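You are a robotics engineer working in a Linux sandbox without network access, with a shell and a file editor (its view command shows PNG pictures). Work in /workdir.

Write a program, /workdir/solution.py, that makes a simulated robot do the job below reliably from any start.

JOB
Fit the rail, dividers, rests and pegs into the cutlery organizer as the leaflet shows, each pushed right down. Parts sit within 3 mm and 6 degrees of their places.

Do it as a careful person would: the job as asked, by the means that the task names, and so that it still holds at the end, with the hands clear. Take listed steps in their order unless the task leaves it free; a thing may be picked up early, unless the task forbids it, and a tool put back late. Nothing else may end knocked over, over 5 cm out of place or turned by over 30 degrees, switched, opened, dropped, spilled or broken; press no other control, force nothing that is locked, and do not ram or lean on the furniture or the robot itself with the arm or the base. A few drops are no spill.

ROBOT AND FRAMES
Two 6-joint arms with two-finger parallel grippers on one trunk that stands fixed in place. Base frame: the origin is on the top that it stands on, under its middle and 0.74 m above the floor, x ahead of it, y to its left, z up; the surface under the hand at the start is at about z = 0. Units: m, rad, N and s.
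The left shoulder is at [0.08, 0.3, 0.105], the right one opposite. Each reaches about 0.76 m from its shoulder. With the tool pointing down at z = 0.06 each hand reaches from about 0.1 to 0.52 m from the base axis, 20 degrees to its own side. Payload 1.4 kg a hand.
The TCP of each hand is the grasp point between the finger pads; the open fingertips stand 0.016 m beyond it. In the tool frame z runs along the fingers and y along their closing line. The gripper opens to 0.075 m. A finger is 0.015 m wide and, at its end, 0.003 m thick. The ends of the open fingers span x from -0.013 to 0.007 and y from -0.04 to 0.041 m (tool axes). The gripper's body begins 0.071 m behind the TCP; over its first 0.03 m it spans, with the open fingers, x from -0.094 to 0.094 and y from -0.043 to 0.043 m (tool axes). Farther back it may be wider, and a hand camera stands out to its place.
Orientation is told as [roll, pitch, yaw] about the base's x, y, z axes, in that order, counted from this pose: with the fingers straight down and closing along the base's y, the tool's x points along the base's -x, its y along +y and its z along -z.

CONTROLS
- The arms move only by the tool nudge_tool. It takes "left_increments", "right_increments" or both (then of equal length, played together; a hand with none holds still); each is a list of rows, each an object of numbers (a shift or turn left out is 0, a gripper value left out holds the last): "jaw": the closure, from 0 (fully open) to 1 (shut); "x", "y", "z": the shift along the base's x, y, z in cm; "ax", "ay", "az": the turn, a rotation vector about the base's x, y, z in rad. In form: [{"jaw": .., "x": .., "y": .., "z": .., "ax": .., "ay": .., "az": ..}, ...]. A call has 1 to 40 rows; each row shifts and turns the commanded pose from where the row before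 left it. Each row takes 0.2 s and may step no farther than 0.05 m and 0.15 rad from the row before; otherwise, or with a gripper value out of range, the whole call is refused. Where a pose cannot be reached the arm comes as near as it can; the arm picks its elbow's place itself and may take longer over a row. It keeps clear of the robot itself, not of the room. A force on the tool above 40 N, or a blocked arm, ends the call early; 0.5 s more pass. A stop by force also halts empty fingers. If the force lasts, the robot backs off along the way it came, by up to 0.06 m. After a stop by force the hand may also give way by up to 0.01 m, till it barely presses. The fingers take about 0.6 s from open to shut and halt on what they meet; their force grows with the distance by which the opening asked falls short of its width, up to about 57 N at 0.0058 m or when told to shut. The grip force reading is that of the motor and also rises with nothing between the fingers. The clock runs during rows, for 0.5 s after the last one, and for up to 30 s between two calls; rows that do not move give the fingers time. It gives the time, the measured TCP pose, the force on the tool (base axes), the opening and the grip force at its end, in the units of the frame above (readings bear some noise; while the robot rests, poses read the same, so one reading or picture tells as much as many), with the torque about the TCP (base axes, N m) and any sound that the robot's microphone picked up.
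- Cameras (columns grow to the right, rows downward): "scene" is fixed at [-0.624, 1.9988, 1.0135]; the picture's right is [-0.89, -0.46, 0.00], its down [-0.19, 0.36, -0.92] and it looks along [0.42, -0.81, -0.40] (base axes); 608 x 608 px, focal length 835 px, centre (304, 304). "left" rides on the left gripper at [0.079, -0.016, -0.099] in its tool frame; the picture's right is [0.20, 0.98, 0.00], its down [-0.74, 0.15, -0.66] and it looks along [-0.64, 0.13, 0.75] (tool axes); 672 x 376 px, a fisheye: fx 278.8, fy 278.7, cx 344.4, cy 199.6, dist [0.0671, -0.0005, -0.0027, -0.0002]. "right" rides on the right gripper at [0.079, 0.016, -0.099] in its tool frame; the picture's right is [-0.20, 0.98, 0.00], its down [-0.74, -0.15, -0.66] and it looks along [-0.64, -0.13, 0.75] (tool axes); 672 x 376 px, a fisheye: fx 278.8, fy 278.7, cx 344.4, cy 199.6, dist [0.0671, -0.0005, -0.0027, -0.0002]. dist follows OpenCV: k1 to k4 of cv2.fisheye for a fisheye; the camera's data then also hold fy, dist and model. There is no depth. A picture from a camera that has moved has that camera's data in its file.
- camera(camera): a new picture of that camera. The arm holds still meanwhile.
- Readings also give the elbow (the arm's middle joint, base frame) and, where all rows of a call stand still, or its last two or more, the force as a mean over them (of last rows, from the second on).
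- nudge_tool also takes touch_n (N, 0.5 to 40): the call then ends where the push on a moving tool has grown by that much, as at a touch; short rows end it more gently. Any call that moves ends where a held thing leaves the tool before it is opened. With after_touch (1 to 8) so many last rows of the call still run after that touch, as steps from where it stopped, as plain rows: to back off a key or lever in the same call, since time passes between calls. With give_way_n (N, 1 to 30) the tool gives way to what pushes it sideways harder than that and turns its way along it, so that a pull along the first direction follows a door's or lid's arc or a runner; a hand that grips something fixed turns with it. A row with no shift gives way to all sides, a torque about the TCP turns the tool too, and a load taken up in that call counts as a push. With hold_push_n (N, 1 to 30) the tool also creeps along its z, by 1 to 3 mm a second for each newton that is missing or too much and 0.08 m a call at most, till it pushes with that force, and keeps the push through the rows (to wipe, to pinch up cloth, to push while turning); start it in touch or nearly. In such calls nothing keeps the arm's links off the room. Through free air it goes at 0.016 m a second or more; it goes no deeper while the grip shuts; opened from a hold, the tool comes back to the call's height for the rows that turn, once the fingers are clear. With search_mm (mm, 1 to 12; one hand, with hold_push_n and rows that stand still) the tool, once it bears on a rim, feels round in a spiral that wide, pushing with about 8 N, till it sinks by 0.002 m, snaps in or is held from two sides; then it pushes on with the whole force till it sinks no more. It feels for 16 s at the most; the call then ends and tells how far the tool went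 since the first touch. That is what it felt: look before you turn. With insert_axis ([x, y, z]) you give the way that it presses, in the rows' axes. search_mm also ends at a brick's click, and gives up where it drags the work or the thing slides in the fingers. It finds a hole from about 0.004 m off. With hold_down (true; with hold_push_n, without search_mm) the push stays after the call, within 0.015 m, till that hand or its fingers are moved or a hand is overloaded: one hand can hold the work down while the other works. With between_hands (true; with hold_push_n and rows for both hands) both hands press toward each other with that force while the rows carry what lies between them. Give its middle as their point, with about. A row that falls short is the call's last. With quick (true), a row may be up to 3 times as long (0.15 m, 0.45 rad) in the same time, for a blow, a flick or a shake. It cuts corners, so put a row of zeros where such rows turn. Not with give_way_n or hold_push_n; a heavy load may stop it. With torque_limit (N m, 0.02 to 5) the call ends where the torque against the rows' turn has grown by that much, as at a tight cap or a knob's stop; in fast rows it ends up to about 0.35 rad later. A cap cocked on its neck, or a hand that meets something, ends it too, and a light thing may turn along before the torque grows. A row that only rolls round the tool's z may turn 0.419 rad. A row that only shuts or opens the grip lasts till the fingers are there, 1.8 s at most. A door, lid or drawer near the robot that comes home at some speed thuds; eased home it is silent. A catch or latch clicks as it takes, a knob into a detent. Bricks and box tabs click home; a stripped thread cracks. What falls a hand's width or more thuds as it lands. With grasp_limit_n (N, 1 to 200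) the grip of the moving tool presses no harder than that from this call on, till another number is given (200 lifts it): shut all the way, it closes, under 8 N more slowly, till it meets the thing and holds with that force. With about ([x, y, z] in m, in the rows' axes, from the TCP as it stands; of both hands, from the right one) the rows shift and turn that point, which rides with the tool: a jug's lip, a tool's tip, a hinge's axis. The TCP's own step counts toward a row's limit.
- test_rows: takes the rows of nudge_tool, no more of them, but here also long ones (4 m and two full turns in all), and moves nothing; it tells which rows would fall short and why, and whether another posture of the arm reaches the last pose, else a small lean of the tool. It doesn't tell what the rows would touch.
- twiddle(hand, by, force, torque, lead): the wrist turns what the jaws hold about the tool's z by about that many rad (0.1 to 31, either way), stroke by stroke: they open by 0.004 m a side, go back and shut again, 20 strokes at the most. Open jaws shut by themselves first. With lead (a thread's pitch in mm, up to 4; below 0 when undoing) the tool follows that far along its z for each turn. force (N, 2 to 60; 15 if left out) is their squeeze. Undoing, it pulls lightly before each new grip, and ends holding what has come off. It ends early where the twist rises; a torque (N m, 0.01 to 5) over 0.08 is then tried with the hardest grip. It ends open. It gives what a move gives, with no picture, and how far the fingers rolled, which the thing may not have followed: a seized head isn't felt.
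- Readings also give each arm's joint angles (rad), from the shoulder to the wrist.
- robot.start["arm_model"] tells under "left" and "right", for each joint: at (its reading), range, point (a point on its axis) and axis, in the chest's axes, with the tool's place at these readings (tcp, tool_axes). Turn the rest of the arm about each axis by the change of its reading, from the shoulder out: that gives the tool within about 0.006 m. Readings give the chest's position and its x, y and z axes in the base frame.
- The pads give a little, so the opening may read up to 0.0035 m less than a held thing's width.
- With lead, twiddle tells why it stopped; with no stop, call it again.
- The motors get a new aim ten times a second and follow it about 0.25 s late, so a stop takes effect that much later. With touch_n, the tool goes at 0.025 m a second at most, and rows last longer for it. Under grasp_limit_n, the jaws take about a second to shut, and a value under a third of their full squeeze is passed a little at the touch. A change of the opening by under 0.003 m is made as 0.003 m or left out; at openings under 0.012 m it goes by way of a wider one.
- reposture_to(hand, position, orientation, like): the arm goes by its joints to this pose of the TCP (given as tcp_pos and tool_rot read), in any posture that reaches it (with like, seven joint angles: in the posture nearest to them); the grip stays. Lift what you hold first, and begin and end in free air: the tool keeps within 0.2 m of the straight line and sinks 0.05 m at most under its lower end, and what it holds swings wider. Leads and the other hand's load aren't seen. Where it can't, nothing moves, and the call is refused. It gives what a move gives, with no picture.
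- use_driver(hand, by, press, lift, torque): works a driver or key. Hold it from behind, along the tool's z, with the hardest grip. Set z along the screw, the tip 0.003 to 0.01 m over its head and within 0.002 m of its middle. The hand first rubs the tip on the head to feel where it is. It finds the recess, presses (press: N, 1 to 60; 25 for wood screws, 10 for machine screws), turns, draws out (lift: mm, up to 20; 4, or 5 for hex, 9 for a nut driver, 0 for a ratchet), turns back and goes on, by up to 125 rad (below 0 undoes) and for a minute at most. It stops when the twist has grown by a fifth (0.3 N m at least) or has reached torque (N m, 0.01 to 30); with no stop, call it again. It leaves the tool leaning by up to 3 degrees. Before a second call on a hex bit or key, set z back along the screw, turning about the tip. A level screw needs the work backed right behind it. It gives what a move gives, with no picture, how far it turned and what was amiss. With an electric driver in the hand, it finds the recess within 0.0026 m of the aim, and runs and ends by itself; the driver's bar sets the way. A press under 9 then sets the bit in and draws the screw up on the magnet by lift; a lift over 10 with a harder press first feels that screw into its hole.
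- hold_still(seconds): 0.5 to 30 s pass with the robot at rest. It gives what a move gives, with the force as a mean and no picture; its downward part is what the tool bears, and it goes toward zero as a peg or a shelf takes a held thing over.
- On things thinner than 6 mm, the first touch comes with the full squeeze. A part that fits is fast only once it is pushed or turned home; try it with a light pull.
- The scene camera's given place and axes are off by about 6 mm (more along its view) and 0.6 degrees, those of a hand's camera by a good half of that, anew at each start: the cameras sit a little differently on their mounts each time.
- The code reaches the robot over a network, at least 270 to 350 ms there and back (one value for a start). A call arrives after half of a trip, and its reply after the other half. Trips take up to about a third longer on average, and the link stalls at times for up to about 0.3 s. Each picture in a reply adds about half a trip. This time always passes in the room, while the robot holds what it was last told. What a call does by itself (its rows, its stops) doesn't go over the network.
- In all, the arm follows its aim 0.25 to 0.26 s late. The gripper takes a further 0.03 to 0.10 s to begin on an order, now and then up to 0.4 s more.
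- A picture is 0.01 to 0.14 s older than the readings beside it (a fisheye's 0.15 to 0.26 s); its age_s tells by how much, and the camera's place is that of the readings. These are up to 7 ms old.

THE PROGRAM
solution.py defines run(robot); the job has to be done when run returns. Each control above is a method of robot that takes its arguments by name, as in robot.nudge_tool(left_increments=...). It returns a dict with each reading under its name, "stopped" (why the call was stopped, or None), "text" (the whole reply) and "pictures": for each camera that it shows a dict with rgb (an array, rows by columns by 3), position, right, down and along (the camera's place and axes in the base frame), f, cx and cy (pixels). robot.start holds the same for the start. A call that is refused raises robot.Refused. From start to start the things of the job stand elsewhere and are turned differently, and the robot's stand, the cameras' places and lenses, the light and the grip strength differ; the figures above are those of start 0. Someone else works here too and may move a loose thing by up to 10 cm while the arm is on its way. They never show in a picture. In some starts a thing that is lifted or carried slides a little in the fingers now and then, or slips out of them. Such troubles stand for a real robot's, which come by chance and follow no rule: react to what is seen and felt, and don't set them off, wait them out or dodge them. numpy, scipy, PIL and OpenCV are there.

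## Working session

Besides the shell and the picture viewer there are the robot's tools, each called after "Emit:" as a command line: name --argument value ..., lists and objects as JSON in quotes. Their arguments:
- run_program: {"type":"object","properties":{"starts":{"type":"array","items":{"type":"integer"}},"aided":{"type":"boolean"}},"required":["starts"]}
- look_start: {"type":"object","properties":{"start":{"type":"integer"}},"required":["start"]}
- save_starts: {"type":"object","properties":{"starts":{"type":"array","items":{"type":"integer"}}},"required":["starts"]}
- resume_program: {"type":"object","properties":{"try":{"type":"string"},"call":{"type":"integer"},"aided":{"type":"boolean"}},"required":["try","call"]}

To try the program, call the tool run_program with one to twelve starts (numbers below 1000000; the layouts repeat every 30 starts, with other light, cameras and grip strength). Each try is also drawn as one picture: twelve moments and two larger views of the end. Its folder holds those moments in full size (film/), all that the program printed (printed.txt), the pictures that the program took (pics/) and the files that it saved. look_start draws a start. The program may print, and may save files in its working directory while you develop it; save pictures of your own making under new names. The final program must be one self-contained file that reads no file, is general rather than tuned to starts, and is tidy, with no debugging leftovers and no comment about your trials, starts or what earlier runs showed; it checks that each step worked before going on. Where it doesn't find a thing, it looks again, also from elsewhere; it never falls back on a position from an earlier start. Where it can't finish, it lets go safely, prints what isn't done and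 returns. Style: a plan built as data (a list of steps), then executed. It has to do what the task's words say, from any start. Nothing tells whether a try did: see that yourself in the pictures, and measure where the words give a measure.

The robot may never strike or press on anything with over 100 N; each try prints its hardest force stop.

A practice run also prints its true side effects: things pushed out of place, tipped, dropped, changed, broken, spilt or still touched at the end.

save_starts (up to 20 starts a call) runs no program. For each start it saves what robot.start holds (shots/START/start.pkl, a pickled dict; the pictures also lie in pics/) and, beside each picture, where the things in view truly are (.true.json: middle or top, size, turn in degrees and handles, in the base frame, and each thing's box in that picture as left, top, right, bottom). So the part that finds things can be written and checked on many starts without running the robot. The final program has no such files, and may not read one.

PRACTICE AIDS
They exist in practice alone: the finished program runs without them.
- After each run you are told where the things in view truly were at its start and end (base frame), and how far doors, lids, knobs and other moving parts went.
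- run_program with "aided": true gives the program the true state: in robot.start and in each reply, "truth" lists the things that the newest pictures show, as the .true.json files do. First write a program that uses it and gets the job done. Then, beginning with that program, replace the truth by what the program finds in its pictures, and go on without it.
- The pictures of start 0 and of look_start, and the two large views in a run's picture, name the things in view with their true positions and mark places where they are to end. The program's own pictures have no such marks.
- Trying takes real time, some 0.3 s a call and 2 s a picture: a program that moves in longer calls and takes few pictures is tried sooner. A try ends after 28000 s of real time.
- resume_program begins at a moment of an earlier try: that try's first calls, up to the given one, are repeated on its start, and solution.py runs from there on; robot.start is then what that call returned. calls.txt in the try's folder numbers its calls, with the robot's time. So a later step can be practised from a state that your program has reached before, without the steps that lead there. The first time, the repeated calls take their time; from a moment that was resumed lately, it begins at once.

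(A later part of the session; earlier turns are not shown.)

```bash
cd /workdir; cat src/a_head.py src/b_shapes.py src/c_vision.py
```

```text
"""Assemble the cutlery organizer: rail, dividers, rests and pegs, in the leaflet's order.

The arm's readings are some millimetres and degrees off, so every part is placed by
sight: the hand camera fits solid models of the things to their edges, and those fits
also calibrate the arms as the work goes on. Lengths are in metres, angles in radians.
"""
import collections
import contextlib
import functools
import itertools
import math

import cv2
import numpy as np

MM = 1e-3
DEG = math.pi / 180
HANDS = ("left", "right")
UP = np.array([0.0, 0.0, 1.0])
SPINS = np.array([np.pad(np.cross(np.eye(3), axis), (0, 1)) for axis in np.eye(3)])


class Trouble(Exception):
    """Something didn't go as it should; the text says what."""


class Lost(Trouble):
    """A thing isn't where it was thought to be."""

    def __init__(self, thing, fault="isn't where it was"):
        super().__init__(f"the {thing.name} {fault}")
        self.thing = thing


# ---------------------------------------------------------------- poses

def rotation(vector):
    return cv2.Rodrigues(np.asarray(vector, float))[0]


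def rotvec(matrix):
    axis = np.array([matrix[2, 1] - matrix[1, 2], matrix[0, 2] - matrix[2, 0], matrix[1, 0] - matrix[0, 1]]) / 2
    sine, cosine = np.linalg.norm(axis), (np.trace(matrix[:3, :3]) - 1) / 2
    if cosine < -0.99:
        return cv2.Rodrigues(np.array(matrix[:3, :3]))[0].ravel()
    return axis if sine < 1e-9 else axis * math.atan2(sine, cosine) / sine


def pose(position=(0, 0, 0), turn=(0, 0, 0)):
    result = np.eye(4)
    result[:3, :3] = rotation(turn) if np.ndim(turn) == 1 else turn
    result[:3, 3] = position
    return result


def shift(x=0.0, y=0.0, z=0.0):
    return pose((x, y, z))


def turn(x=0.0, y=0.0, z=0.0):
    return pose(turn=(x, y, z))


def turns(axis, angles):
    """A stack of turns about x, y or z, given as 0, 1 or 2: one axis for all, or one for each of the last angles."""
    spin, angles = SPINS[axis], np.asarray(angles)[..., None, None]
    return np.eye(4) + np.sin(angles) * spin + (1 - np.cos(angles)) * (spin @ spin)


def flat(x, y, yaw, z=0.0):
    return pose((x, y, z), (0, 0, yaw))


def yaw_of(frame):
    return math.atan2(frame[1, 0], frame[0, 0])


def inverse(frame):
    return np.linalg.inv(frame)


def carry(frame, points):
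    """The points as the frame holds them; a stack of frames gives a stack of point sets."""
    origin = frame[:3, 3] if frame.ndim == 2 else frame[..., None, :3, 3]
    return np.asarray(points) @ frame[..., :3, :3].swapaxes(-1, -2) + origin


def twist(frame):
    """A small pose as six numbers: rotation vector, then shift."""
    return np.concatenate([rotvec(frame), frame[:3, 3]])


def untwist(numbers):
    return pose(numbers[3:], numbers[:3])


def skew(vector):
    x, y, z = vector
    return np.array([[0, -z, y], [z, 0, -x], [-y, x, 0]])


def adjoint(frame):
    result = np.zeros((6, 6))
    result[:3, :3] = result[3:, 3:] = frame[:3, :3]
    result[3:, :3] = skew(frame[:3, 3]) @ frame[:3, :3]
    return result


def spread(degrees, millimetres, axes=np.eye(4)):
    """Covariance of a twist whose turns and shifts along these axes have the given deviations."""
    root = adjoint(axes) * np.concatenate([np.broadcast_to(degrees, 3) * DEG, np.broadcast_to(millimetres, 3) * MM])
    return root @ root.T


def level(frame):
    """The base's axes as seen from the frame."""
    return pose(turn=frame[:3, :3].T)


def unit(vectors):
    return vectors / np.maximum(np.linalg.norm(vectors, axis=-1, keepdims=True), 1e-12)


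def norm(vector):
    return float(np.linalg.norm(vector))


def norms(vectors):
    return np.linalg.norm(vectors, axis=-1)


def grid(*values):
    """All points whose numbers are taken from these lists, one from each."""
    return np.array(list(itertools.product(*values)))


def along(corners, spacing):
    """Evenly spaced points on a line through the corners; the first three numbers of each are its place."""
    corners = np.array(corners, float)
    marks = np.cumsum(norms(np.diff(corners[:, :3], axis=0, prepend=corners[:1, :3])))
    stops = np.linspace(0, marks[-1], math.ceil(marks[-1] / spacing) + 1)
    return np.stack([np.interp(stops, marks, column) for column in corners.T], 1)


# ---------------------------------------------------------------- shapes

class Shape:
    """A solid of boxes, upright rods and drilled holes, given in mm in its own frame.

    A box is (x0, x1, y0, y1, z0, z1), a rod (x, y, radius, z0, z1), a hole (x, y, radius, z).
    `tone` names the picture channel in which the solid stands out. A part that is carried has
    `balls` (x, y, z, radius) that outline it, and looks the same at each of `turns` turns about z.
    One that a mere brush would knock over is given a `margin`, by which it counts as nearer.
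    """

    def __init__(self, boxes=(), rods=(), holes=(), tone="wood", balls=(), turns=1, margin=0):
        self.boxes = np.array(boxes, float).reshape(-1, 3, 2) * MM
        self.rods = np.array(rods, float).reshape(-1, 5) * MM
        self.holes = np.array(holes, float).reshape(-1, 4) * MM
        self.balls, self.margin = np.array(balls, float).reshape(-1, 4) * MM, margin * MM
        self.tone, self.turns = tone, np.array([turn(z=2 * math.pi * k / turns) for k in range(turns)])
        staves = [[(x - r * a, x + r * a), (y - r * b, y + r * b), (z0, z1)]
                  for x, y, r, z0, z1 in self.rods for a, b in ((0.92, 0.38), (0.7, 0.7), (0.38, 0.92))]
        self.solids = np.concatenate([self.boxes, np.reshape(staves, (-1, 3, 2))])
        self.low, self.high = self.solids[:, :, 0].min(0), self.solids[:, :, 1].max(0)
        self.corners, self.middle = grid(*zip(self.low, self.high)), (self.low + self.high) / 2
        self.edges = self._box_edges()

    def contains(self, points):
        inside = (points[:, None] > self.solids[:, :, 0]) & (points[:, None] < self.solids[:, :, 1])
        return inside.all(2).any(1)

    def _box_edges(self):
        """Points on the outer edges: place, direction, the two faces' normals and the spacing."""
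        axes, found = np.eye(3), [np.zeros((0, 13))]
        for box, axis, ends in itertools.product(self.boxes, range(3), itertools.product((0, 1), repeat=2)):
            length = box[axis, 1] - box[axis, 0]
            count = max(1, round(length / (1.5 * MM)))
            across = [k for k in range(3) if k != axis]
            points = np.zeros((count, 3))
            points[:, axis] = box[axis, 0] + (np.arange(count) + 0.5) * length / count
            points[:, across] = box[across, ends]
            first, second = (axes[k] * (2 * end - 1) for k, end in zip(across, ends))
            for way in (first + second, first - second, second - first):
                points = points[~self.contains(points + 0.2 * MM * way)]
            tail = np.concatenate([axes[axis], first, second, [length / count]])
            found.append(np.hstack([points, np.tile(tail, (len(points), 1))]))
        return np.vstack(found)

    def outline(self, eye, up):
        """Edge points that face `eye`: place, step along the edge, and the way to its brighter side."""
        edges = [self.edges]
        angles = np.arange(32) * math.pi / 16
        ring = np.stack([np.cos(angles), np.sin(angles), 0 * angles], 1)
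        tangent = np.cross(UP, ring)
        for x, y, radius, z0, z1 in self.rods:
            for z, end in ((z0, -1), (z1, 1)):
                rim = [(x, y, z) + radius * ring, tangent, ring, np.tile([0, 0, end, radius * math.pi / 16], (32, 1))]
                edges += [np.hstack(rim)] * (4 if z == self.high[2] else 1)  # only the top tells how deep a peg sits
        places, ways, first, second, steps = np.split(np.vstack(edges), [3, 6, 9, 12], axis=1)
        sight = unit(eye - places)
        facing = np.stack([(sight * first).sum(1), (sight * second).sum(1)], 1)
        faces_up = np.stack([first @ up, second @ up], 1) > 0.7
        seen = facing > 0.03
        loose = len(self.balls) > 0
        lit = seen & faces_up & (seen[:, ::-1] | (not loose)) if self.tone == "wood" else seen & ~seen[:, ::-1]
        bright = -(lit[:, :1] * second + lit[:, 1:] * first)
        keep = seen.any(1) & ((places[:, 2] > 1 * MM) | loose)
        parts = [(places[keep], (ways * steps)[keep], bright[keep])]
        for x, y, radius, z0, z1 in self.rods:
            offset = eye[:2] - (x, y)
            if norm(offset) > 1.5 * radius:
                heights = np.arange(z0 + MM, z1, 1.5 * MM)
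                for side in (-1, 1):
                    angle = math.atan2(offset[1], offset[0]) + side * math.acos(radius / norm(offset))
                    out = np.tile([math.cos(angle), math.sin(angle), 0], (len(heights), 1))
                    parts.append(((x, y, 0) + radius * out + heights[:, None] * UP, 0 * out + 1.5 * MM * UP, -out))
        for x, y, radius, z in self.holes:
            parts.append(((x, y, z) + radius * ring, tangent * radius * math.pi / 6, ring))
        return [np.vstack(column) for column in zip(*parts)]

    def hides(self, points, eye):
        """Which of the points this solid hides from the eye."""
        hidden = crosses(points, eye, np.stack([self.low, self.high], 1)[None])
        hidden[hidden] = crosses(points[hidden], eye, self.solids)
        return hidden

    def distance(self, points, limit):
        """How far the points are from this solid; a rough figure where that is over the limit."""
        result = norms(points - np.clip(points, self.low, self.high))
        near = result < limit
        close = points[near][:, None]
        outside = close - np.clip(close, self.solids[:, :, 0], self.solids[:, :, 1])
        result[near] = np.sqrt(np.einsum("nbk,nbk->nb", outside, outside).min(1))
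        return result - self.margin


class Fingertips:
    """The outline of the two open fingers, as the hand's camera sees it, in the tool frame."""

    tone = "dark"

    def __init__(self, corners, opening):
        corners = np.array(corners, float) * MM + (0, opening / 2, 0)
        places = np.concatenate([np.linspace(a, b, 41)[1::2] for a, b in zip(corners, corners[1:])])
        steps = np.repeat(np.diff(corners, axis=0) / 20, 20, axis=0)
        inward = unit(corners[[0, -1]].mean(0) - places)
        self.parts = [np.vstack([part, part * (1, -1, 1)]) for part in (places, steps, inward)]

    def outline(self, eye, up):
        return self.parts

    def hides(self, points, eye):
        return np.zeros(len(points), bool)


def crosses(points, eye, boxes):
    """Whether the line from each point to the eye passes through one of the boxes."""
    sight = eye - points
    sight = 1 / np.where(abs(sight) < 1e-9, 1e-9, sight)
    enter, leave = np.zeros((len(points), len(boxes))), 1.0
    for k in range(3):
        a = (boxes[:, k, 0] + 0.25 * MM - points[:, k, None]) * sight[:, k, None]
        b = (boxes[:, k, 1] - 0.25 * MM - points[:, k, None]) * sight[:, k, None]
        enter, leave = np.maximum(enter, np.minimum(a, b)), np.minimum(leave, np.maximum(a, b))
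    return (enter < leave).any(1)


def between(start, end, gaps, width=7.2):
    """The stretches that remain of start..end when gaps are cut at these places."""
    marks = [start] + [gap + side * width / 2 for gap in gaps for side in (-1, 1)] + [end]
    return list(zip(marks[::2], marks[1::2]))


def plate(length, notches, open_upward, tone="wood"):
    """A plate along x, 6 mm thick and 44 mm high, with its origin in the middle of its lower edge."""
    whole, cut = ((0, 22), (22, 44)) if open_upward else ((22, 44), (0, 22))
    end = length / 2
    boxes = [(-end, end, -2.9, 2.9, *whole)] + [(*piece, -2.9, 2.9, *cut) for piece in between(-end, end, notches)]
    border = [(3 - end, 0, 41, 3), (3 - end, 0, 3, 3), (end - 3, 0, 3, 3), (end - 3, 0, 41, 3)]
    return Shape(boxes, tone=tone, balls=along(border, 7))


# The tray's frame is that of the leaflet's view from above: x to the right, y toward the rail.
FLOOR, RIM, RAIL_Y = 15.2, 59.0, 62.0
SLOTS = (-122.0, -64.0, -6.0, 56.0, 118.0)
GRID = {(row, column): (22.5 + 44 * column, 35.5 - 44 * row) for row in range(4) for column in range(4)}
REST_HOLES = ((-152.5, 10.0), (-93.0, 10.0), (-35.0, 10.0))
TRAY = Shape(
    [(-191, 191, -131, 131, 0, FLOOR), (-191, 191, 125.2, 131, 0, RIM), (-191, 191, -131, -125.2, 0, RIM),
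     (-191, -185.5, -131, 131, 0, RIM), (185.5, 191, -131, 131, 0, RIM)]
    + [(*piece, 120.2, 125.2, 0, RIM) for piece in between(-185.5, 185.5, SLOTS)]
    + [(*piece, -125.2, -120.2, 0, RIM) for piece in between(-185.5, 185.5, SLOTS[:3])]
    + [(*wall, *piece, 0, RIM) for wall in ((-185.5, -180.3), (180.3, 185.5))
       for piece in between(-125.2, 125.2, [RAIL_Y])],
    holes=[(x, y, 4.1, FLOOR) for x, y in (*GRID.values(), *REST_HOLES)])

# The rack that holds the long plates, and the board with the holder of the short ones.
RACK_SLOTS = (-60, -20, 20, 60)
RACK = Shape([(-90, 90, -80, 80, 0, 6)]
             + [(*bar, *piece, 0, 20.8) for bar in ((-90, -70), (70, 90))
                for piece in between(-80, 80, RACK_SLOTS, 9.5)])
BOARD_TOP = 15.7
PEG_HOLES = tuple(itertools.product((-45, 10), (-55, 0, 55)))
BOARD = Shape([(-130, 35, -90, 90, 0, BOARD_TOP), (40, 130, -90, 90, 0, 6)]
              + [(75, 115, *piece, 0, 20.7) for piece in between(-90, 90, (-35, 35), 9.7)],
              holes=[(x, y, 4.6, BOARD_TOP) for x, y in PEG_HOLES + ((-105, 60), (-105, 0), (-105, -60))])

# Pegs and rests have their origin where the pin leaves the body.
PIN = 10
RAIL = plate(368, SLOTS, True, "cherry")
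LONG_DIVIDER = plate(248, [RAIL_Y], False)
SHORT_DIVIDER = plate(73, [-25.5], False)
PIN_BALL = (0, 0, 3 - PIN, 3)
PEG = Shape(rods=[(0, 0, 8.9, 0, 61.7), (0, 0, 7, 1, 65.8)], tone="walnut", turns=24, margin=4,
            balls=[PIN_BALL] + [(0, 0, z, 9) for z in range(4, 62, 8)])
REST = Shape([(-22.8, 22.8, -8.9, 8.9, 0, 19.7)] + [(x - 2.9, x + 2.9, -8.9, 8.9, 0, 29.8) for x in (-19.9, 0, 19.9)],
             tone="walnut", turns=2,
             balls=[PIN_BALL] + [(x, y, z, 3) for x in (-20, -10, 0, 10, 20) for y in (-6, 6) for z in (3, 27)])
STEEL_PIN, ROUND_THE_PIN = Shape(rods=[(0, 0, 3.5, -PIN, -1)]), Shape(rods=[(0, 0, 9, -PIN - 4, -2)])
END_FOR_END = shift(z=PEG.high[2]) @ turn(y=math.pi)
PINNED = (PEG, REST)
FINGERTIPS = Fingertips([(7, 10.8, -20), (7, 7.3, -11.6), (6.6, 2.8, 15.8), (6.6, 0, 15.8), (-4.4, 0, 15.8),
                         (-18.5, 0.45, 2), (-30.6, 0.45, -16)], 75.1 * MM)


# ---------------------------------------------------------------- pictures

TONES = ("wood", "cherry", "walnut", "dark")
PLAIN = 50  # a thing with fewer edge points in a picture than this is as good as hidden
FINGER_TIP = np.array([(7, 0, 16), (7, 2.8, 16), (-5, 0, 16), (-5, 2.8, 16), (-19, 0, 2), (-19, 2, 2),
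                       (7, 0, -12), (7, 7.3, -12), (-28, 0, -12), (-28, 3, -12)]) * MM
FINGER_ROOT = np.array([(7, 0, -12), (7, 7.3, -12), (-28, 0, -12), (-28, 3, -12), (7, 24, -50), (7, 0, -50),
                        (7, 25, -66), (7, 0, -66), (-75, 0, -66), (-75, 10, -66)]) * MM
PALM = np.array([(x, y, z) for x in (7, -90) for y in (-48, 48) for z in (-66, -100)]) * MM
FINGER_GREY = np.array([1.026, 1, 0.944], np.float32)

# Weights on log red, green, blue and 1. One tells cherry from its surroundings,
# three tell walnut from pale wood, from the table and from cherry.
CHERRY = np.array([2.3, -2.6, 0.5, 0])
WALNUT = np.array([(1.48, -2.91, 1.26, 0.014), (1.84, -2.85, 0.88, -0.21), (0.31, -2.86, 1.99, 0.58)])


class Picture:
    """One camera picture, with the channels and the edge search that the fits need."""

    def __init__(self, data):
        self.rgb = np.asarray(data["rgb"]).astype(np.float32)
        self.size = np.array(self.rgb.shape[1::-1])
        self.focal = np.array([data["f"], data.get("fy", data["f"])])
        self.centre = np.array([data["cx"], data["cy"]])
        self.dist = data.get("dist")
        self.blind = cv2.dilate((cv2.blur(self.rgb.max(2), (5, 5)) < 6).astype(np.uint8), np.ones((9, 9), np.uint8))
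        self._slopes = {}

    def _bend(self, angle):
        if self.dist is None:
            return np.tan(np.minimum(angle, 1.4))
        square, k = np.minimum(angle, 1.6) ** 2, self.dist
        return angle * (1 + square * (k[0] + square * (k[1] + square * (k[2] + square * k[3]))))

    def project(self, points):
        radius = np.maximum(np.hypot(points[..., 0], points[..., 1]), 1e-12)
        scale = self._bend(np.arctan2(radius, points[..., 2])) / radius
        return points[..., :2] * scale[..., None] * self.focal + self.centre

    def rays(self, pixels):
        offset = (np.asarray(pixels) - self.centre) / self.focal
        radius = np.maximum(norms(offset), 1e-12)
        table = np.linspace(0, 1.4, 700)
        angle = np.interp(radius, self._bend(table), table)
        return np.concatenate([offset * (np.sin(angle) / radius)[..., None], np.cos(angle)[..., None]], -1)

    def cover_gripper(self, mount, opening):
        """Mark the pixels that the hand itself fills; `mount` is the camera's pose in the tool frame."""
        pieces = [(piece + (0, opening / 2, 0)) * (1, side, 1)
                  for piece in (FINGER_TIP, FINGER_ROOT) for side in (-1, 1)]
        mask = np.zeros_like(self.blind)
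        for piece in pieces + [PALM]:
            for a, b, c in itertools.combinations(carry(inverse(mount), piece), 3):
                sides = np.linspace([a, b, c], [b, c, a], 5, axis=1).reshape(-1, 3)
                cv2.fillPoly(mask, [np.rint(self.project(sides)).astype(np.int32)], 1)
        self.blind |= cv2.dilate(mask, cv2.getStructuringElement(cv2.MORPH_ELLIPSE, (7, 7)))
        self._slopes.clear()

    def open_at(self, pixels):
        inside = ((pixels > 3) & (pixels < self.size - 4)).all(-1)
        column, row = np.where(inside[..., None], pixels, 0).round().astype(int).T
        return inside & (self.blind[row, column] == 0).T

    def levels(self):
        """Log-scale pictures, one below the other, in which each of the TONES is bright."""
        logs = np.dstack([np.log((self.rgb + 8) / 64), np.ones_like(self.blind)])
        return np.vstack([np.log(np.maximum(self.rgb @ (1, 0, -0.3), 0) + 15), logs @ CHERRY, (logs @ WALNUT.T).min(2),
                          -np.log(self.rgb.max(2) + 15)]).astype(np.float32)

    def layer(self, tone):
        return np.split(self.levels, len(TONES))[TONES.index(tone)]

    def slopes(self, blur):
        """Direction of the levels' slope at each pixel, with a length near 1 at clear edges."""
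        if blur not in self._slopes:
            known = np.tile(1 - self.blind.astype(np.float32), (len(TONES), 1))
            smooth = cv2.GaussianBlur(self.levels * known, (0, 0), blur)
            smooth /= cv2.GaussianBlur(known, (0, 0), blur) + 1e-4
            across, down = (cv2.Sobel(smooth, -1, k, 1 - k) * known * (0.3 * blur) for k in (1, 0))
            length = np.sqrt(across ** 2 + down ** 2 + 0.12 ** 2)
            self._slopes[blur] = cv2.merge([across / length, down / length])
        return self._slopes[blur]

    def find_edges(self, pixels, normals, signed, layer, reach):
        """For each point, the offset along its normal to the likeliest edge, and how clear that is (0 to 1)."""
        step = 0.25 if reach < 3 else 0.5
        offsets = np.arange(-reach - 1.5, reach + 1.6, step, dtype=np.float32)
        line = pixels[:, None].astype(np.float32) + offsets[:, None] * normals[:, None].astype(np.float32)
        sideways = (normals[:, None, ::-1] * (1, -1)).astype(np.float32)
        colour = sum(cv2.remap(self.rgb, line + k * sideways, None, cv2.INTER_CUBIC) for k in (-1.2, 0, 1.2)) / 3
        level = cv2.remap(self.levels, line + layer[:, None], None, cv2.INTER_LINEAR)
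        span = round(1.5 / step)
        change = norms(colour[:, span:] - colour[:, :-span])
        contrast = change / (norms(colour[:, span:] + colour[:, :-span]) / 2 + 40)
        wrong_way = signed[:, None] & (level[:, span:] - level[:, :-span] < -0.02)
        offsets = (offsets[span:] + offsets[:-span])[1:-1] / 2
        before, peak, after = change[:, :-2], change[:, 1:-1], change[:, 2:]
        clear = np.clip((contrast[:, 1:-1] - 0.025) / 0.06, 0, 1) * (peak >= before) * (peak > after)
        clear *= np.where(wrong_way[:, 1:-1], 0.15, 1) * np.sqrt(peak / (peak.max(1, keepdims=True) + 1e-6))
        best = np.arange(len(pixels)), (clear * np.exp(-0.5 * (offsets / (0.7 * reach)) ** 2)).argmax(1)
        vertex = 0.5 * (before - after)[best] / np.minimum((before - 2 * peak + after)[best], -1e-6)
        return offsets[best[1]] + step * np.clip(vertex, -1, 1), clear[best]


class Fit:
    """A model's pose in the camera's frame, how well the picture bears it out, and how sharp it is."""

    def __init__(self, frame, support=0.0, count=0, information=np.zeros((6, 6)), cost=0.0):
        self.frame, self.support, self.count, self.information, self.cost = frame, support, count, information, cost

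    @property
    def merit(self):
        return self.support * self.count / (self.count + 15) - 0.004 * self.cost

    @property
    def sure(self):
        return self.support > 0.85 and self.cost < 12

    def beats(self, other):
        return self.count > PLAIN and self.merit > max(other.merit + 0.025 + 5.5 / self.count, 0.48)


class Contour:
    """The visible edge points of a model at one pose, spaced evenly in the picture.

    A model is a list of (shape, pose in the model's frame). `screens` are the other solids
    that may hide it, as (shape, pose in the camera's frame).
    """

    def __init__(self, picture, model, frame, up, screens, limit):
        self.picture = picture
        pieces = []
        for shape, local in model:
            back = inverse(frame @ local)
            places, steps, bright = shape.outline(back[:3, 3], back[:3, :3] @ up)
            pieces.append((carry(local, places), steps @ local[:3, :3].T, bright @ local[:3, :3].T,
                           np.full(len(places), TONES.index(shape.tone))))
        places, steps, bright, tones = map(np.concatenate, zip(*pieces))
        points = carry(frame, places)
        pixels = picture.project(points)
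        lengths = norms(picture.project(points + steps @ frame[:3, :3].T) - pixels)
        lengths *= picture.open_at(pixels) & (points[:, 2] > 0.02)
        keep = self._thin(lengths, max(1.5, lengths.sum() / (2.5 * limit)))
        for shape, where in [(shape, frame @ local) for shape, local in model] + list(screens):
            back = inverse(where)
            keep = keep[~shape.hides(carry(back, points[keep]), back[:3, 3])]
        keep = keep[self._thin(np.ones(len(keep)), max(1, len(keep) / limit))]
        self.places, self.steps, self.bright = places[keep], steps[keep], bright[keep]
        self.signed = self.bright.any(1)
        self.layer = (tones[keep, None] * (0, picture.size[1])).astype(np.float32)

    @staticmethod
    def _thin(lengths, spacing):
        return np.flatnonzero(np.diff(np.floor(np.cumsum(lengths) / spacing), prepend=0))

    def at(self, frame):
        """Pixels, their normals toward the bright side, and the pixels' change with a twist of the pose."""
        points = carry(frame, self.places)
        pixels = self.picture.project(points)
        by_shift = np.stack([(self.picture.project(points + 1e-5 * way) - pixels) / 1e-5 for way in np.eye(3)], 2)
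        in_picture = by_shift @ frame[:3, :3]
        normals = unit(np.einsum("nij,nj->ni", in_picture, self.steps))[:, ::-1] * (1, -1)
        normals[np.einsum("ni,nij,nj->n", normals, in_picture, self.bright) < 0] *= -1
        return pixels, normals, np.concatenate([np.cross(points[:, None], by_shift), by_shift], 2)


def fit_model(picture, model, guess, doubt, up, screens=(), draws=4000, starts=5):
    """Fit the model near `guess` (covariance `doubt`); all poses and `up` are in the camera's frame."""
    contour = Contour(picture, model, guess, up, screens, 260)
    if len(contour.places) < 12:
        return Fit(guess)
    doubt = doubt + 1e-12 * np.eye(6)
    fits = [refine(picture, model, start, guess, doubt, up, screens, (5, 3, 2), 300)
            for start in rough_poses(picture, contour, guess, doubt, draws, starts)]
    best = max(fits, key=lambda fit: fit.merit)
    return refine(picture, model, best.frame, guess, doubt, up, screens, (2, 1.5, 1.2), 900)


def distinct(trials, values, gauge, count, apart):
    """The best few trials that lie this far apart, by the given gauge."""
    chosen = []
    while len(chosen) < count and np.isfinite(values.max()):
        chosen.append(trials[values.argmax()])
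        gaps = trials - chosen[-1]
        values = np.where(((gaps @ gauge) * gaps).sum(1) > apart ** 2, values, -np.inf)
    return np.array(chosen)


def rough_poses(picture, contour, guess, doubt, draws, starts):
    """Try many poses on the blurred picture and give the best few that differ."""
    pixels, normals, motion = contour.at(guess)
    root = np.linalg.cholesky(doubt)
    motion = (motion @ root).reshape(-1, 6).astype(np.float32)
    gauge = motion.T @ motion / len(pixels)
    random = np.random.default_rng(1)

    def scores(trials, blur):
        moved = (trials.astype(np.float32) @ motion.T).reshape(len(trials), -1, 2) + pixels.astype(np.float32)
        np.clip(moved[..., 1], 0, picture.size[1] - 1, out=moved[..., 1])
        slope = cv2.remap(picture.slopes(blur), moved + contour.layer, None, cv2.INTER_NEAREST)
        across = slope[..., 0] * normals[:, 0].astype(np.float32) + slope[..., 1] * normals[:, 1].astype(np.float32)
        return (across * np.where(contour.signed, abs(across), 0.5 * across)).mean(1) - 0.003 * (trials ** 2).sum(1)

    if np.trace(gauge) < 2 ** 2:
        return [guess]
    trials = 1.2 * random.standard_normal((draws, 6))
    trials[0] = 0
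    leaders = distinct(trials, scores(trials, 3.5 if np.trace(gauge) > 8 ** 2 else 2), gauge, 4 * starts, 4)
    for blur, width in ((3.5, 2.5), (2, 1.5), (2, 1), (1.2, 0.7)):
        near = np.linalg.cholesky(np.linalg.inv(gauge / width ** 2 + 2 * np.eye(6)))
        trials = leaders[:, None] + random.standard_normal((len(leaders), 60, 6)) @ near.T
        trials[:, 0] = leaders
        values = scores(trials.reshape(-1, 6), blur).reshape(len(leaders), -1)
        leaders = trials[np.arange(len(leaders)), values.argmax(1)]
    return [untwist(root @ trial) @ guess for trial in distinct(leaders, values.max(1), gauge, starts, 2.5)]


def refine(picture, model, frame, guess, doubt, up, screens, reaches, limit):
    """Pull the pose onto the nearest edges, by robust least squares.

    A seventh unknown lets all edges lie a little toward their bright side, as bevels and blur make them seem to.
    """
    contour = Contour(picture, model, frame, up, screens, limit)
    if len(contour.places) < 12:
        return Fit(frame)
    prior, bias = np.eye(7), 0.0
    prior[:6, :6] = np.linalg.inv(doubt)
    for reach in reaches:
        pixels, normals, motion = contour.at(frame)
        rows = np.einsum("ni,nij->nj", normals, motion)
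        per_mm = norms(rows[:, 3:]) * MM
        rows = np.column_stack([rows, contour.signed * np.hypot(0.2, 0.1 * per_mm)])
        pixels = pixels + bias * rows[:, 6:] * normals
        offsets, clear = picture.find_edges(pixels, normals, contour.signed, contour.layer, reach)
        away, step = np.append(twist(frame @ inverse(guess)), bias), np.zeros(7)
        width = np.hypot(0.3 * reach, 0.2 * per_mm)
        for _ in range(5):
            weights = min(1.4, 140 / len(pixels)) * clear * (width / (width ** 2 + (offsets - rows @ step) ** 2)) ** 2
            information = rows.T @ (rows * weights[:, None])
            step = np.linalg.solve(information + prior, rows.T @ (weights * offsets) - prior @ away)
        frame, bias = untwist(step[:6]) @ frame, bias + step[6]
    closeness = np.exp(-0.5 * (offsets - rows @ step) ** 2 / (0.55 ** 2 + (0.2 * per_mm) ** 2))
    support = np.average(np.minimum(2 * clear, 1) * closeness, weights=np.where(contour.signed, 1, 0.6))
    information -= np.outer(information[6], information[6]) / (information[6, 6] + 1)
    return Fit(frame, support, len(pixels), information[:6, :6], (away + step) @ prior @ (away + step))
```

```bash
cd /workdir; cat src/d_belief.py src/e_hand.py src/f_room.py
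```

```text
# ---------------------------------------------------------------- what is known

class Belief:
    """One Kalman filter over the pose errors of all nodes: arm joints, cameras and things."""

    def __init__(self):
        self.nodes, self.covariance = [], np.zeros((0, 0))

    def relation(self, viewer, node):
        """The node's pose in the viewer's frame, and how its twist there depends on the errors."""
        back = inverse(viewer.frame)
        return back @ node.frame, adjoint(back) @ (node.jacobian() - viewer.jacobian())

    def save(self):
        return self.covariance.copy(), [dict(vars(node)) for node in self.nodes]

    def restore(self, saved):
        self.covariance, states = saved
        for node, state in zip(self.nodes, states):
            vars(node).update(state)

    def doubt(self, jacobian):
        return jacobian @ self.covariance @ jacobian.T

    def absorb(self, jacobian, doubt, step, information):
        """Take in a fit that moved by `step` from a guess with covariance `doubt`."""
        link = self.covariance @ jacobian.T
        corrections = link @ np.linalg.solve(doubt, step)
        self.covariance -= link @ np.linalg.solve(np.eye(6) + information @ doubt, information) @ link.T
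        self.covariance = (self.covariance + self.covariance.T) / 2
        for node in self.nodes:
            node.error = node.error @ untwist(corrections[node.slots])


class Node:
    """A frame that hangs on a parent frame by a nominal pose and an estimated error."""

    def __init__(self, belief, parent, local, doubt):
        self.belief, self.slots = belief, slice(6 * len(belief.nodes), 6 * len(belief.nodes) + 6)
        belief.nodes.append(self)
        belief.covariance = np.pad(belief.covariance, (0, 6))
        self.put(parent, local, doubt)

    @property
    def own(self):
        return self.local @ self.error

    @property
    def frame(self):
        return self.own if self.parent is None else self.parent.frame @ self.own

    def jacobian(self):
        result = np.zeros((6, len(self.belief.covariance))) if self.parent is None else self.parent.jacobian()
        result[:, self.slots] += adjoint(self.frame)
        return result

    def put(self, parent, local, doubt):
        """Forget what was known of this node and start from a new guess."""
        self.parent, self.local, self.error = parent, local, np.eye(4)
        self.fade(0, doubt)

    def fade(self, kept, doubt):
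        """Let the error drift: keep this share of it, and fill its covariance up toward `doubt`."""
        self.error = untwist(kept * twist(self.error))
        self.belief.covariance[self.slots] *= kept
        self.belief.covariance[:, self.slots] *= kept
        self.blur((1 - kept ** 2) * doubt)

    def blur(self, doubt):
        self.belief.covariance[self.slots, self.slots] += doubt


class Thing(Node):
    """A solid on the table, in a fixture or in a hand."""

    def __init__(self, belief, name, shape, parent, local, doubt):
        super().__init__(belief, parent, local, doubt)
        self.name, self.shape = name, shape

    def balls_in(self, frame):
        return np.hstack([carry(inverse(frame) @ self.frame, self.shape.balls[:, :3]), self.shape.balls[:, 3:]])


# ---------------------------------------------------------------- arms

UPPER_ARM, FOREARM, WRIST, TOOL = 0.264, (0.245, 0.06), 0.074, np.array([0.044, 0, 0.1663])
DOWN = pose(turn=np.diag([-1.0, 1.0, -1.0]))
FLANGE = DOWN @ pose(TOOL)
JOINT_AXES = [2, 1, 1, 1, 0, 2]
JOINT_PLACES = np.array([shift(), shift(0.02), shift(z=UPPER_ARM), shift(FOREARM[0], 0, FOREARM[1]),
                         shift(z=-WRIST), shift()])
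JOINT_DOUBTS = (1.0, 1.2, 1.2, 3.0, 1.5, 1.5)
STRAIGHT_ELBOW = math.atan2(FOREARM[1], FOREARM[0]) - math.pi / 2
WANDER = spread(0.25, 1.0)
FULL_OPENING = 75.5 * MM
MOST_TRIM = np.array([0.02, 0.04, 0.06, 0.04, 0.025, 0.025])

# A tremor of the joints that hardly moves the TCP, but keeps their friction from holding the tool off its way.
TREMOR = np.array([0.008, 0.014, -0.014, 0.014, -0.014, -0.014])

# Balls (x, y, z, radius) that outline a finger, the gripper's body and the camera, in the tool frame.
FINGER_BALLS = MM * np.vstack([
    along([(6, 1.5, 15, 1.4), (6, 6, -12, 1.5), (6, 10, -20, 2), (5, 22, -50, 3), (5, 23, -64, 4)], 6),
    along([(6, 1.5, -4, 1.5), (5, 3, -60, 3)], 9),
    along([(-3.6, 1.5, 15, 1.4), (-17.5, 1.5, 1, 1.5), (-29.5, 3, -17, 2), (-44, 5, -31, 3), (-64, 7, -48, 4),
           (-92, 9, -66, 5)], 7),
    along([(-8, 4, -4, 1.5), (-12, 8, -22, 2), (-28, 15, -50, 4), (-82, 10, -62, 5)], 9)])
BODY_BALLS = MM * np.vstack([
    along([(6, -40, -74, 11), (-96, -40, -74, 11), (-96, 40, -74, 11), (6, 40, -74, 11), (6, -40, -74, 11)], 18),
    [(x, y, -88, 27) for x in (-78, -44, -10) for y in (-26, 0, 26)],
    [(-43, 0, z, 38) for z in (-115, -145, -175)]])
CAMERA_BALLS = MM * np.array([(87, 16, -110, 21), (62, 12, -120, 13), (40, 9, -120, 13), (18, 6, -120, 13)])
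NO_BALLS = np.zeros((0, 4))
ARM_RADIUS = 0.04


def links(joints):
    return JOINT_PLACES @ turns(JOINT_AXES, joints)


def rows_through(poses):
    shifts = np.diff([np.round(frame[:3, 3] * 100, 2) for frame in poses], axis=0)  # the robot takes whole 0.1 mm
    return [dict(zip(("x", "y", "z", "ax", "ay", "az"), map(float, (*step, *rotvec(b @ inverse(a))))))
            for step, a, b in zip(shifts, poses, poses[1:])]


class Hand:
    """An arm with its gripper and camera.

    Joint angles are kept as turns about JOINT_AXES. A pose is "read" as the motors report it,
    or "true" as the belief has it. The robot is told only steps, and its soft joints sag, so `aim`
    holds the angles at which the arm would now rest in free air, and is trimmed by the readings.
    The kinematics take single poses or stacks of them.
    """

    def __init__(self, robot, belief, name):
        self.robot, self.name, self.side = robot, name, 1 if name == "left" else -1
        self.foot = np.array([0.06, 0.3 * self.side, 0.105])
        ranges = np.array(robot.start["arm_model"][name]["range"])
        self.low, self.high = np.sort([self._turns(column) for column in ranges.T], axis=0)
        self.low[2] = STRAIGHT_ELBOW + 0.25
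        self.chain = [Node(belief, None, pose(self.foot), spread((0.5, 1.0, 0.3), 5))]
        for axis, doubt in zip(np.eye(3)[JOINT_AXES], JOINT_DOUBTS):
            self.chain.append(Node(belief, self.chain[-1], np.eye(4), spread(axis * doubt + 0.05, 0.4)))
        self.tool = Node(belief, self.chain[-1], FLANGE, WANDER)
        mount = turn(z=-self.side * 11.67 * DEG) @ turn(y=-41.07 * DEG) @ turn(z=90 * DEG)
        mount = shift(0.0792, -0.0163 * self.side, -0.099) @ mount
        self.camera = Node(belief, self.tool, mount, spread(0.35, (2, 2, 4.5)))
        self.home = np.array([1.15 * self.side, -0.15, 0.0, -0.4, 0.0, 0.0])
        self.joints = self.load = self.view = None
        self.casts = [FINGER_GREY]
        self.take(robot.start)
        self.reset_aim()

    def _turns(self, angles):
        heading, shoulder, _, elbow, bend, swing, roll = angles
        return np.array([-self.side * heading, shoulder, elbow - math.pi / 2, bend - math.pi / 2,
                         self.side * (swing - math.pi / 2), self.side * roll])

    def take(self, reply):
        """Follow the readings of a reply."""
        joints = self._turns(reply[self.name + "_joint angles"])
        if self.joints is not None:
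            self.tool.fade(math.exp(-norm(joints - self.joints) / 0.8), WANDER)
        self.joints = joints
        for node, link in zip(self.chain[1:], links(joints)):
            node.local = link
        self.opening = reply[self.name + "_gripper_width"]
        self.force = np.array(reply[self.name + "_ft_force"])
        if norm(self.force) > 8:
            self.tool.blur(WANDER * (norm(self.force) / 12) ** 2)

    def reset_aim(self):
        self.aim, self.trim = self.joints, np.zeros(6)

    def trim_aim(self):
        """Take in what the arm falls short by in free air; the limit keeps an unseen contact from building up."""
        trim = self.trim + 0.6 * (self.joints - self.aim)
        trim /= max(1, (abs(trim) / MOST_TRIM).max())
        self.aim, self.trim = self.aim + trim - self.trim, trim

    def lag(self):
        """The twist by which the tool is off its aim, in the tool's frame."""
        return twist(inverse(self.read_pose(self.aim)) @ self.read_pose(self.joints))

    def read_pose(self, joints):
        return functools.reduce(np.matmul, np.moveaxis(links(joints), -3, 0), pose(self.foot)) @ FLANGE

    def true_frames(self, joints):
        """The true frames of the foot, of the six joints and of the tool."""
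        frames = [self.chain[0].frame]
        for node, link in zip(self.chain[1:], np.moveaxis(links(joints), -3, 0)):
            frames.append(frames[-1] @ link @ node.error)
        return frames + [frames[-1] @ FLANGE @ self.tool.error]

    def true_pose(self, joints):
        return self.true_frames(joints)[-1]

    def _joints_for(self, read):
        x, y, z = np.moveaxis(read[..., :3, 3] - read[..., :3, :3] @ TOOL - self.foot, -1, 0)
        heading = np.arctan2(y, x)
        rows = np.moveaxis((read @ DOWN)[..., :3, :3], (-2, -1), (0, 1))
        ahead = np.cos(heading) * rows[0] + np.sin(heading) * rows[1]
        aside = np.cos(heading) * rows[1] - np.sin(heading) * rows[0]
        pitch = np.arctan2(ahead[2], rows[2, 2])
        out, up = np.hypot(x, y) - JOINT_PLACES[1, 0, 3] + WRIST * np.sin(pitch), z + WRIST * np.cos(pitch)
        forearm = math.hypot(*FOREARM)
        stretch = (out ** 2 + up ** 2 - UPPER_ARM ** 2 - forearm ** 2) / (2 * UPPER_ARM * forearm)
        bend = np.arccos(np.clip(stretch, -1, 1))
        shoulder = np.arctan2(out, up) - np.arctan2(forearm * np.sin(bend), UPPER_ARM + forearm * np.cos(bend))
        elbow = bend + STRAIGHT_ELBOW
        return np.stack([heading, shoulder, elbow, pitch - shoulder - elbow,
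                         np.arcsin(np.clip(-aside[2], -1, 1)), np.arctan2(aside[0], aside[1])], -1)

    def solve(self, goal):
        """Joint angles that truly bring the tool to `goal`; out of reach, their slack is negative."""
        joints = self._joints_for(goal)
        for _ in range(3):
            joints = self._joints_for(goal @ inverse(self.true_pose(joints)) @ self.read_pose(joints))
        return joints

    def reaches(self, joints):
        return ((joints > self.low) & (joints < self.high)).all(-1)

    def slack(self, joints):
        """How far the nearest joint is from its stop; a nearly straight elbow counts as one, for it is inexact."""
        to_stop = np.minimum(joints - self.low, self.high - joints).min(-1)
        return np.minimum(to_stop, 0.6 * (joints[..., 2] - self.low[2] - 0.25))

    def cramp(self, joints):
        """From 0 to 1, how likely the robot is to hold the hand back: near the arm's foot, or swung in to the mast."""
        palm = carry(self.read_pose(joints), [(-0.02, 0, -0.045)])[..., 0, :] - self.foot * (1, 1, 0)
        gap = norms(palm - np.clip(palm, (0, -0.03, 0), (0, 0.03, 0.046)))
        return np.maximum(np.clip((0.142 - gap) / 0.024, 0, 1), np.clip(-self.side * joints[..., 0] - 1.5, 0, 0.4))

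    def balls(self, joints, opening, load):
        """Balls (x, y, z, radius) round the gripper with its load, the forearm and the upper arm."""
        frames, body = self.true_frames(joints), np.vstack([BODY_BALLS, CAMERA_BALLS * (1, -self.side, 1, 1), load])
        shut = np.vstack([FINGER_BALLS, FINGER_BALLS * (1, -1, 1, 1), body])
        sides = np.repeat([(0, 0.5, 0), (0, -0.5, 0), (0, 0, 0)], [len(FINGER_BALLS)] * 2 + [len(body)], axis=0)
        shoulder, elbow, wrist = (frame[..., :3, 3] for frame in frames[2:5])
        groups = ((carry(frames[-1], shut[:, :3] + np.multiply.outer(opening, sides)), shut[:, 3:]),
                  (np.linspace(wrist, elbow, 6, axis=-2), ARM_RADIUS),
                  (np.linspace(elbow, shoulder, 6, axis=-2), ARM_RADIUS))
        return [np.concatenate([centres, radii + 0 * centres[..., :1]], -1) for centres, radii in groups]

    def load_balls(self):
        return NO_BALLS if self.load is None else self.load.balls_in(self.tool.frame)

    def way_up(self, tool):
        """The way up from a tool pose: straight up with a load, else as steep as lets the fingers slide off a thing."""
        return UP if self.load else unit(UP - tool[2, 1] * tool[:3, 1] - tool[2, 1] ** 2 * tool[:3, 2])

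    def slide_axes(self):
        """Axes in the held part's frame whose z is the way it tends to slide: between straight out and down."""
        x, _, z = UP - self.tool.frame[2, :3]
        return inverse(self.load.own) @ turn(y=math.atan2(x, z))

    def may_follow(self, path):
        """Whether the robot, which keeps a margin round itself, would let the aim go through these joint angles."""
        marks = np.linspace(0, len(path), min(len(path), 40) + 1).round().astype(int)
        rows = rows_through(self.read_pose(np.array([self.aim, *path])[marks]))
        with contextlib.suppress(self.robot.Refused):
            return "fall short" not in self.robot.test_rows(**{self.name + "_increments": rows})["text"]
        return False

    def nudge(self, rows, **options):
        try:
            reply = self.robot.nudge_tool(**{self.name + "_increments": rows}, **options)
        except self.robot.Refused as refusal:
            raise Trouble(f"the {self.name} arm refused to move: {refusal}") from refusal
        self.take(reply)
        if reply["stopped"] or "out of reach" in reply["text"]:
            self.reset_aim()
            raise Trouble(f"the {self.name} arm was stopped: {reply['stopped'] or 'out of reach'}")

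    def play(self, path=(), jaw=None, pace=1.0, pause=0):
        """Move the aim through a list of joint angles, then stand still for `pause` rows."""
        poses = [self.read_pose(self.aim)]
        for start, end in zip([self.aim, *path], path):
            count = 1
            while True:
                steps = self.read_pose(np.linspace(start, end, count + 1))
                size = max(max(norm(b[:3, 3] - a[:3, 3]) / 0.04, norm(rotvec(b @ inverse(a))) / 0.13)
                           for a, b in zip(steps, steps[1:])) / pace
                if size <= 1:
                    break
                count = max(count + 1, math.ceil(count * size))
            poses.extend(steps[1:])
        rows = rows_through(poses) + [{"x": 0.0} for _ in range(pause)]
        rows = rows or [{}]
        if jaw is not None:
            rows[0]["jaw"] = min(1.0, max(0.0, 1 - jaw / FULL_OPENING))
        for first in range(0, len(rows), 40):
            self.nudge(rows[first:first + 40])
        self.aim = path[-1] if len(path) else self.aim

    def creep(self, poses):
        """Move the tool exactly through these true poses, one to a row, with a tremor that dies away at the end."""
        path = self.solve(np.array([*poses] + [poses[-1]] * max(3, 8 - len(poses))))
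        if not self.reaches(path).all():
            raise Trouble(f"the {self.name} arm is at the end of its reach")
        beats = np.arange(len(path))[::-1]
        self.play(list(path + np.outer((-1) ** beats * np.minimum(beats / 5, 1), TREMOR)), pause=1)


# ---------------------------------------------------------------- room to move

MAST = Shape([(-38, 38, -38, 38, 0, 66), (-250, 30, -34, 34, 0, 900)], rods=[(0, 0, 52, 0, 44)])
ARM_BASE = Shape([(-38, 38, -102, 102, 0, 12), (-42, 42, -42, 42, 0, 130)])
RESTING_ARM = Shape([(-60, 50, -85, 50, 100, 450), (0, 260, 0, 500, 200, 450)])
LEAFLET = Shape([(0, 200, -320, 320, 0, 310)])
UNSEEN = Shape([(-100, 700, -900, 900, 0, 95), (530, 700, -900, 900, 0, 300),
                (-300, 0, 420, 900, 0, 900), (-300, 0, -900, -420, 0, 900)])
SURROUNDINGS = Shape([(680, 900, -1200, 1200, 0, 900), (-300, 0, 720, 1200, 0, 900), (-300, 0, -1200, -720, 0, 900)])
LEAFLET_LEAN = 26 * DEG
FAR = 0.025
BERTHS = (0.024, 0.015, 0.007)
RAISE = np.array([0, -0.8, 0.1, 0.2, 0, 0])


class Cluster:
    """A solid of balls (x, y, z, radius)."""

    def __init__(self, balls):
        self.centres, self.radii = balls[:, :3], balls[:, 3]
        self.corners = np.array([self.centres.min(0) - self.radii.max(), self.centres.max(0) + self.radii.max()])

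    def distance(self, points, limit):
        squares = (points ** 2).sum(-1, keepdims=True) - 2 * points @ self.centres.T + (self.centres ** 2).sum(1)
        return (np.sqrt(abs(squares)) - self.radii).min(-1)


class Room:
    """Tells how near an arm would come to the table, the things and the robot, and finds ways round them.

    Only one arm works at a time; the other is taken to be at its home, unless it's among the `guests`.
    """

    def __init__(self, hands, things):
        self.hands, self.things = hands, things
        self.robot = [(MAST, np.eye(4))] + [(ARM_BASE, shift(*hand.foot[:2])) for hand in hands]
        self.fences, self.guests = [(UNSEEN, np.eye(4))], []
        self.random = np.random.default_rng(0)

    def other(self, hand):
        return self.hands[hand is self.hands[0]]

    @contextlib.contextmanager
    def beside(self, hand, joints):
        """Have this arm stand at these joint angles meanwhile."""
        balls = np.vstack(hand.balls(joints, hand.opening + 10 * MM, NO_BALLS))
        self.guests = [(Cluster(balls + (0, 0, 0, 2 * MM)), np.eye(4))]
        try:
            yield
        finally:
            self.guests = []

    def solids(self, skip=()):
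        things = [(thing.shape, thing.frame) for thing in self.things if thing not in skip]
        return self.robot + self.fences + self.guests + things

    @staticmethod
    def ball_gaps(balls, solids):
        """The gap between each ball and the nearest solid; gaps over FAR are told as FAR."""
        centres, radii = balls[..., :3], balls[..., 3]
        gaps = np.full(radii.shape, FAR)
        low, high = (centres - balls[..., 3:]).reshape(-1, 3).min(0), (centres + balls[..., 3:]).reshape(-1, 3).max(0)
        for shape, frame in solids:
            corners = carry(frame, shape.corners)
            if (corners.min(0) < high + FAR).all() and (corners.max(0) > low - FAR).all():
                gaps = np.minimum(gaps, shape.distance(carry(inverse(frame), centres), FAR + radii) - radii)
        return gaps

    def gap(self, hand, joints, opening, load=NO_BALLS, skip=()):
        """The smallest gap round the arm at each of a stack of joint angles."""
        gripper, forearm, upper_arm = hand.balls(joints, opening, load)
        balls = np.concatenate([gripper, forearm], -2)
        other_arm = RESTING_ARM, np.diag([1, -hand.side, 1, 1]) @ shift(hand.foot[0], abs(hand.foot[1]))
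        gaps = np.minimum(self.ball_gaps(balls, self.solids(skip) + [other_arm]), balls[..., 2] - balls[..., 3])
        offsets = gripper[..., None, :3] - upper_arm[..., None, :, :3]
        own = np.sqrt(np.einsum("...k,...k", offsets, offsets)).min(-1) - gripper[..., 3] - ARM_RADIUS
        return np.minimum(gaps.min(-1), own.min(-1))

    def gap_now(self, hand):
        return self.gap(hand, hand.joints, hand.opening, hand.load_balls(), [hand.load])

    def route(self, hand, goal, opening, berth, detour):
        """Joint angles that lead to the goal with a berth that narrows only toward the ends, or None.

        The way is the plainest that is found, unless a detour is asked for.
        """
        load, skip = hand.load_balls(), [hand.load]
        ends = np.array([hand.aim, goal])
        end_poses = hand.true_pose(ends)
        end_gaps = self.gap(hand, ends, opening, load, skip)
        probes = np.vstack([[(0, 0, 0), (0.09, 0, -0.11), (-0.09, 0, -0.07)], load[::max(1, len(load) // 4), :3]])

        def free(a, b):
            sweep = norms(np.diff(carry(hand.true_pose(np.linspace(a, b, 5)), probes), axis=0)).sum(0).max()
            steps = np.linspace(a, b, 3 + int(sweep / 0.008))
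            away = norms(hand.true_pose(steps)[:, None, :3, 3] - end_poses[:, :3, 3])
            needed = np.minimum((end_gaps - 0.7 * MM + 0.25 * np.maximum(away - 0.03, 0)).min(1), berth)
            return all((self.gap(hand, steps[some], opening, load, skip) >= needed[some]).all()
                       for some in (slice(2, None, 5), slice(None)))

        if not detour and free(*ends):
            return [goal]
        trees = [[[ends[0]]], [[ends[1]]]]
        for attempt in range(8 * detour, 300):
            side = attempt % 2
            if attempt < 8:
                stem, joints = trees[side][0], hand.solve(shift(z=0.025 * (attempt // 2 + 1)) @ end_poses[side])
            else:
                stem = trees[side][self.random.integers(len(trees[side]))]
                size = self.random.uniform(0.03, min(0.6, 0.1 + attempt / 300))
                jump = size * (RAISE + 0.5 * self.random.standard_normal(6))
                joints = np.clip(stem[-1] + jump, hand.low + 0.07, hand.high - 0.07)
            if hand.slack(joints) < 0.02 or not free(stem[-1], joints):
                continue
            trees[side].append(stem + [joints])
            partners = sorted(trees[1 - side],
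                              key=lambda branch: 0.05 * norm(branch[-1] - joints) - hand.true_pose(branch[-1])[2, 3])
            for partner in partners[:2]:
                if free(joints, partner[-1]):
                    path = (stem + [joints] + partner[::-1])[::1 - 2 * side]
                    for k in range(len(path) - 2, 0, -1):
                        if not detour and free(path[k - 1], path[k + 1]):
                            del path[k]
                    return path[1:]
        return None

    def paced(self, hand, path, opening):
        """The path cut into steps of one row each, the shorter the nearer the arm is to something."""
        corners = np.array([hand.aim, *path])
        fine = np.vstack([np.linspace(a, b, 2 + int(norm(b - a) / 0.02))[1:] for a, b in zip(corners, corners[1:])])
        places = hand.true_pose(np.vstack([corners[:1], fine]))[:, :3, 3]
        lengths = np.maximum(norms(np.diff(places, axis=0)),
                             0.25 * abs(np.diff(fine, axis=0, prepend=corners[:1])).max(1))
        to_corner = norms(places[1:, None] - hand.true_pose(corners)[:, :3, 3]).min(1)
        gaps = self.gap(hand, fine, opening, hand.load_balls(), [hand.load])
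        rows = np.append(0, np.cumsum(lengths / np.clip(np.minimum(1.5 * gaps, 0.01 + 0.6 * to_corner), 0.007, 0.035)))
        marks = np.linspace(0, rows[-1], math.ceil(rows[-1]) + 1)[1:]
        return list(np.stack([np.interp(marks, rows, column) for column in np.vstack([corners[:1], fine]).T], 1))

    def travel(self, hand, goal, jaw=None, onward=()):
        """Take the arm to these joint angles, after the other has gone home, if it may go on from there to those."""
        other = self.other(hand)
        if not self.guests and goal is not hand.home and norm(other.aim - other.home) > 0.12:
            self.travel(other, other.home)
        opening = max(hand.opening, jaw or 0)
        for berth in BERTHS:
            for detour in (False, True, True, True):
                path = self.route(hand, goal, opening, berth, detour)
                if not path:
                    break
                steps = self.paced(hand, path, opening)
                if hand.may_follow([*steps, *onward]):
                    hand.play(steps, jaw=jaw, pause=2)
                    return hand.reset_aim()
        raise Trouble(f"no free way for the {hand.name} arm")
```

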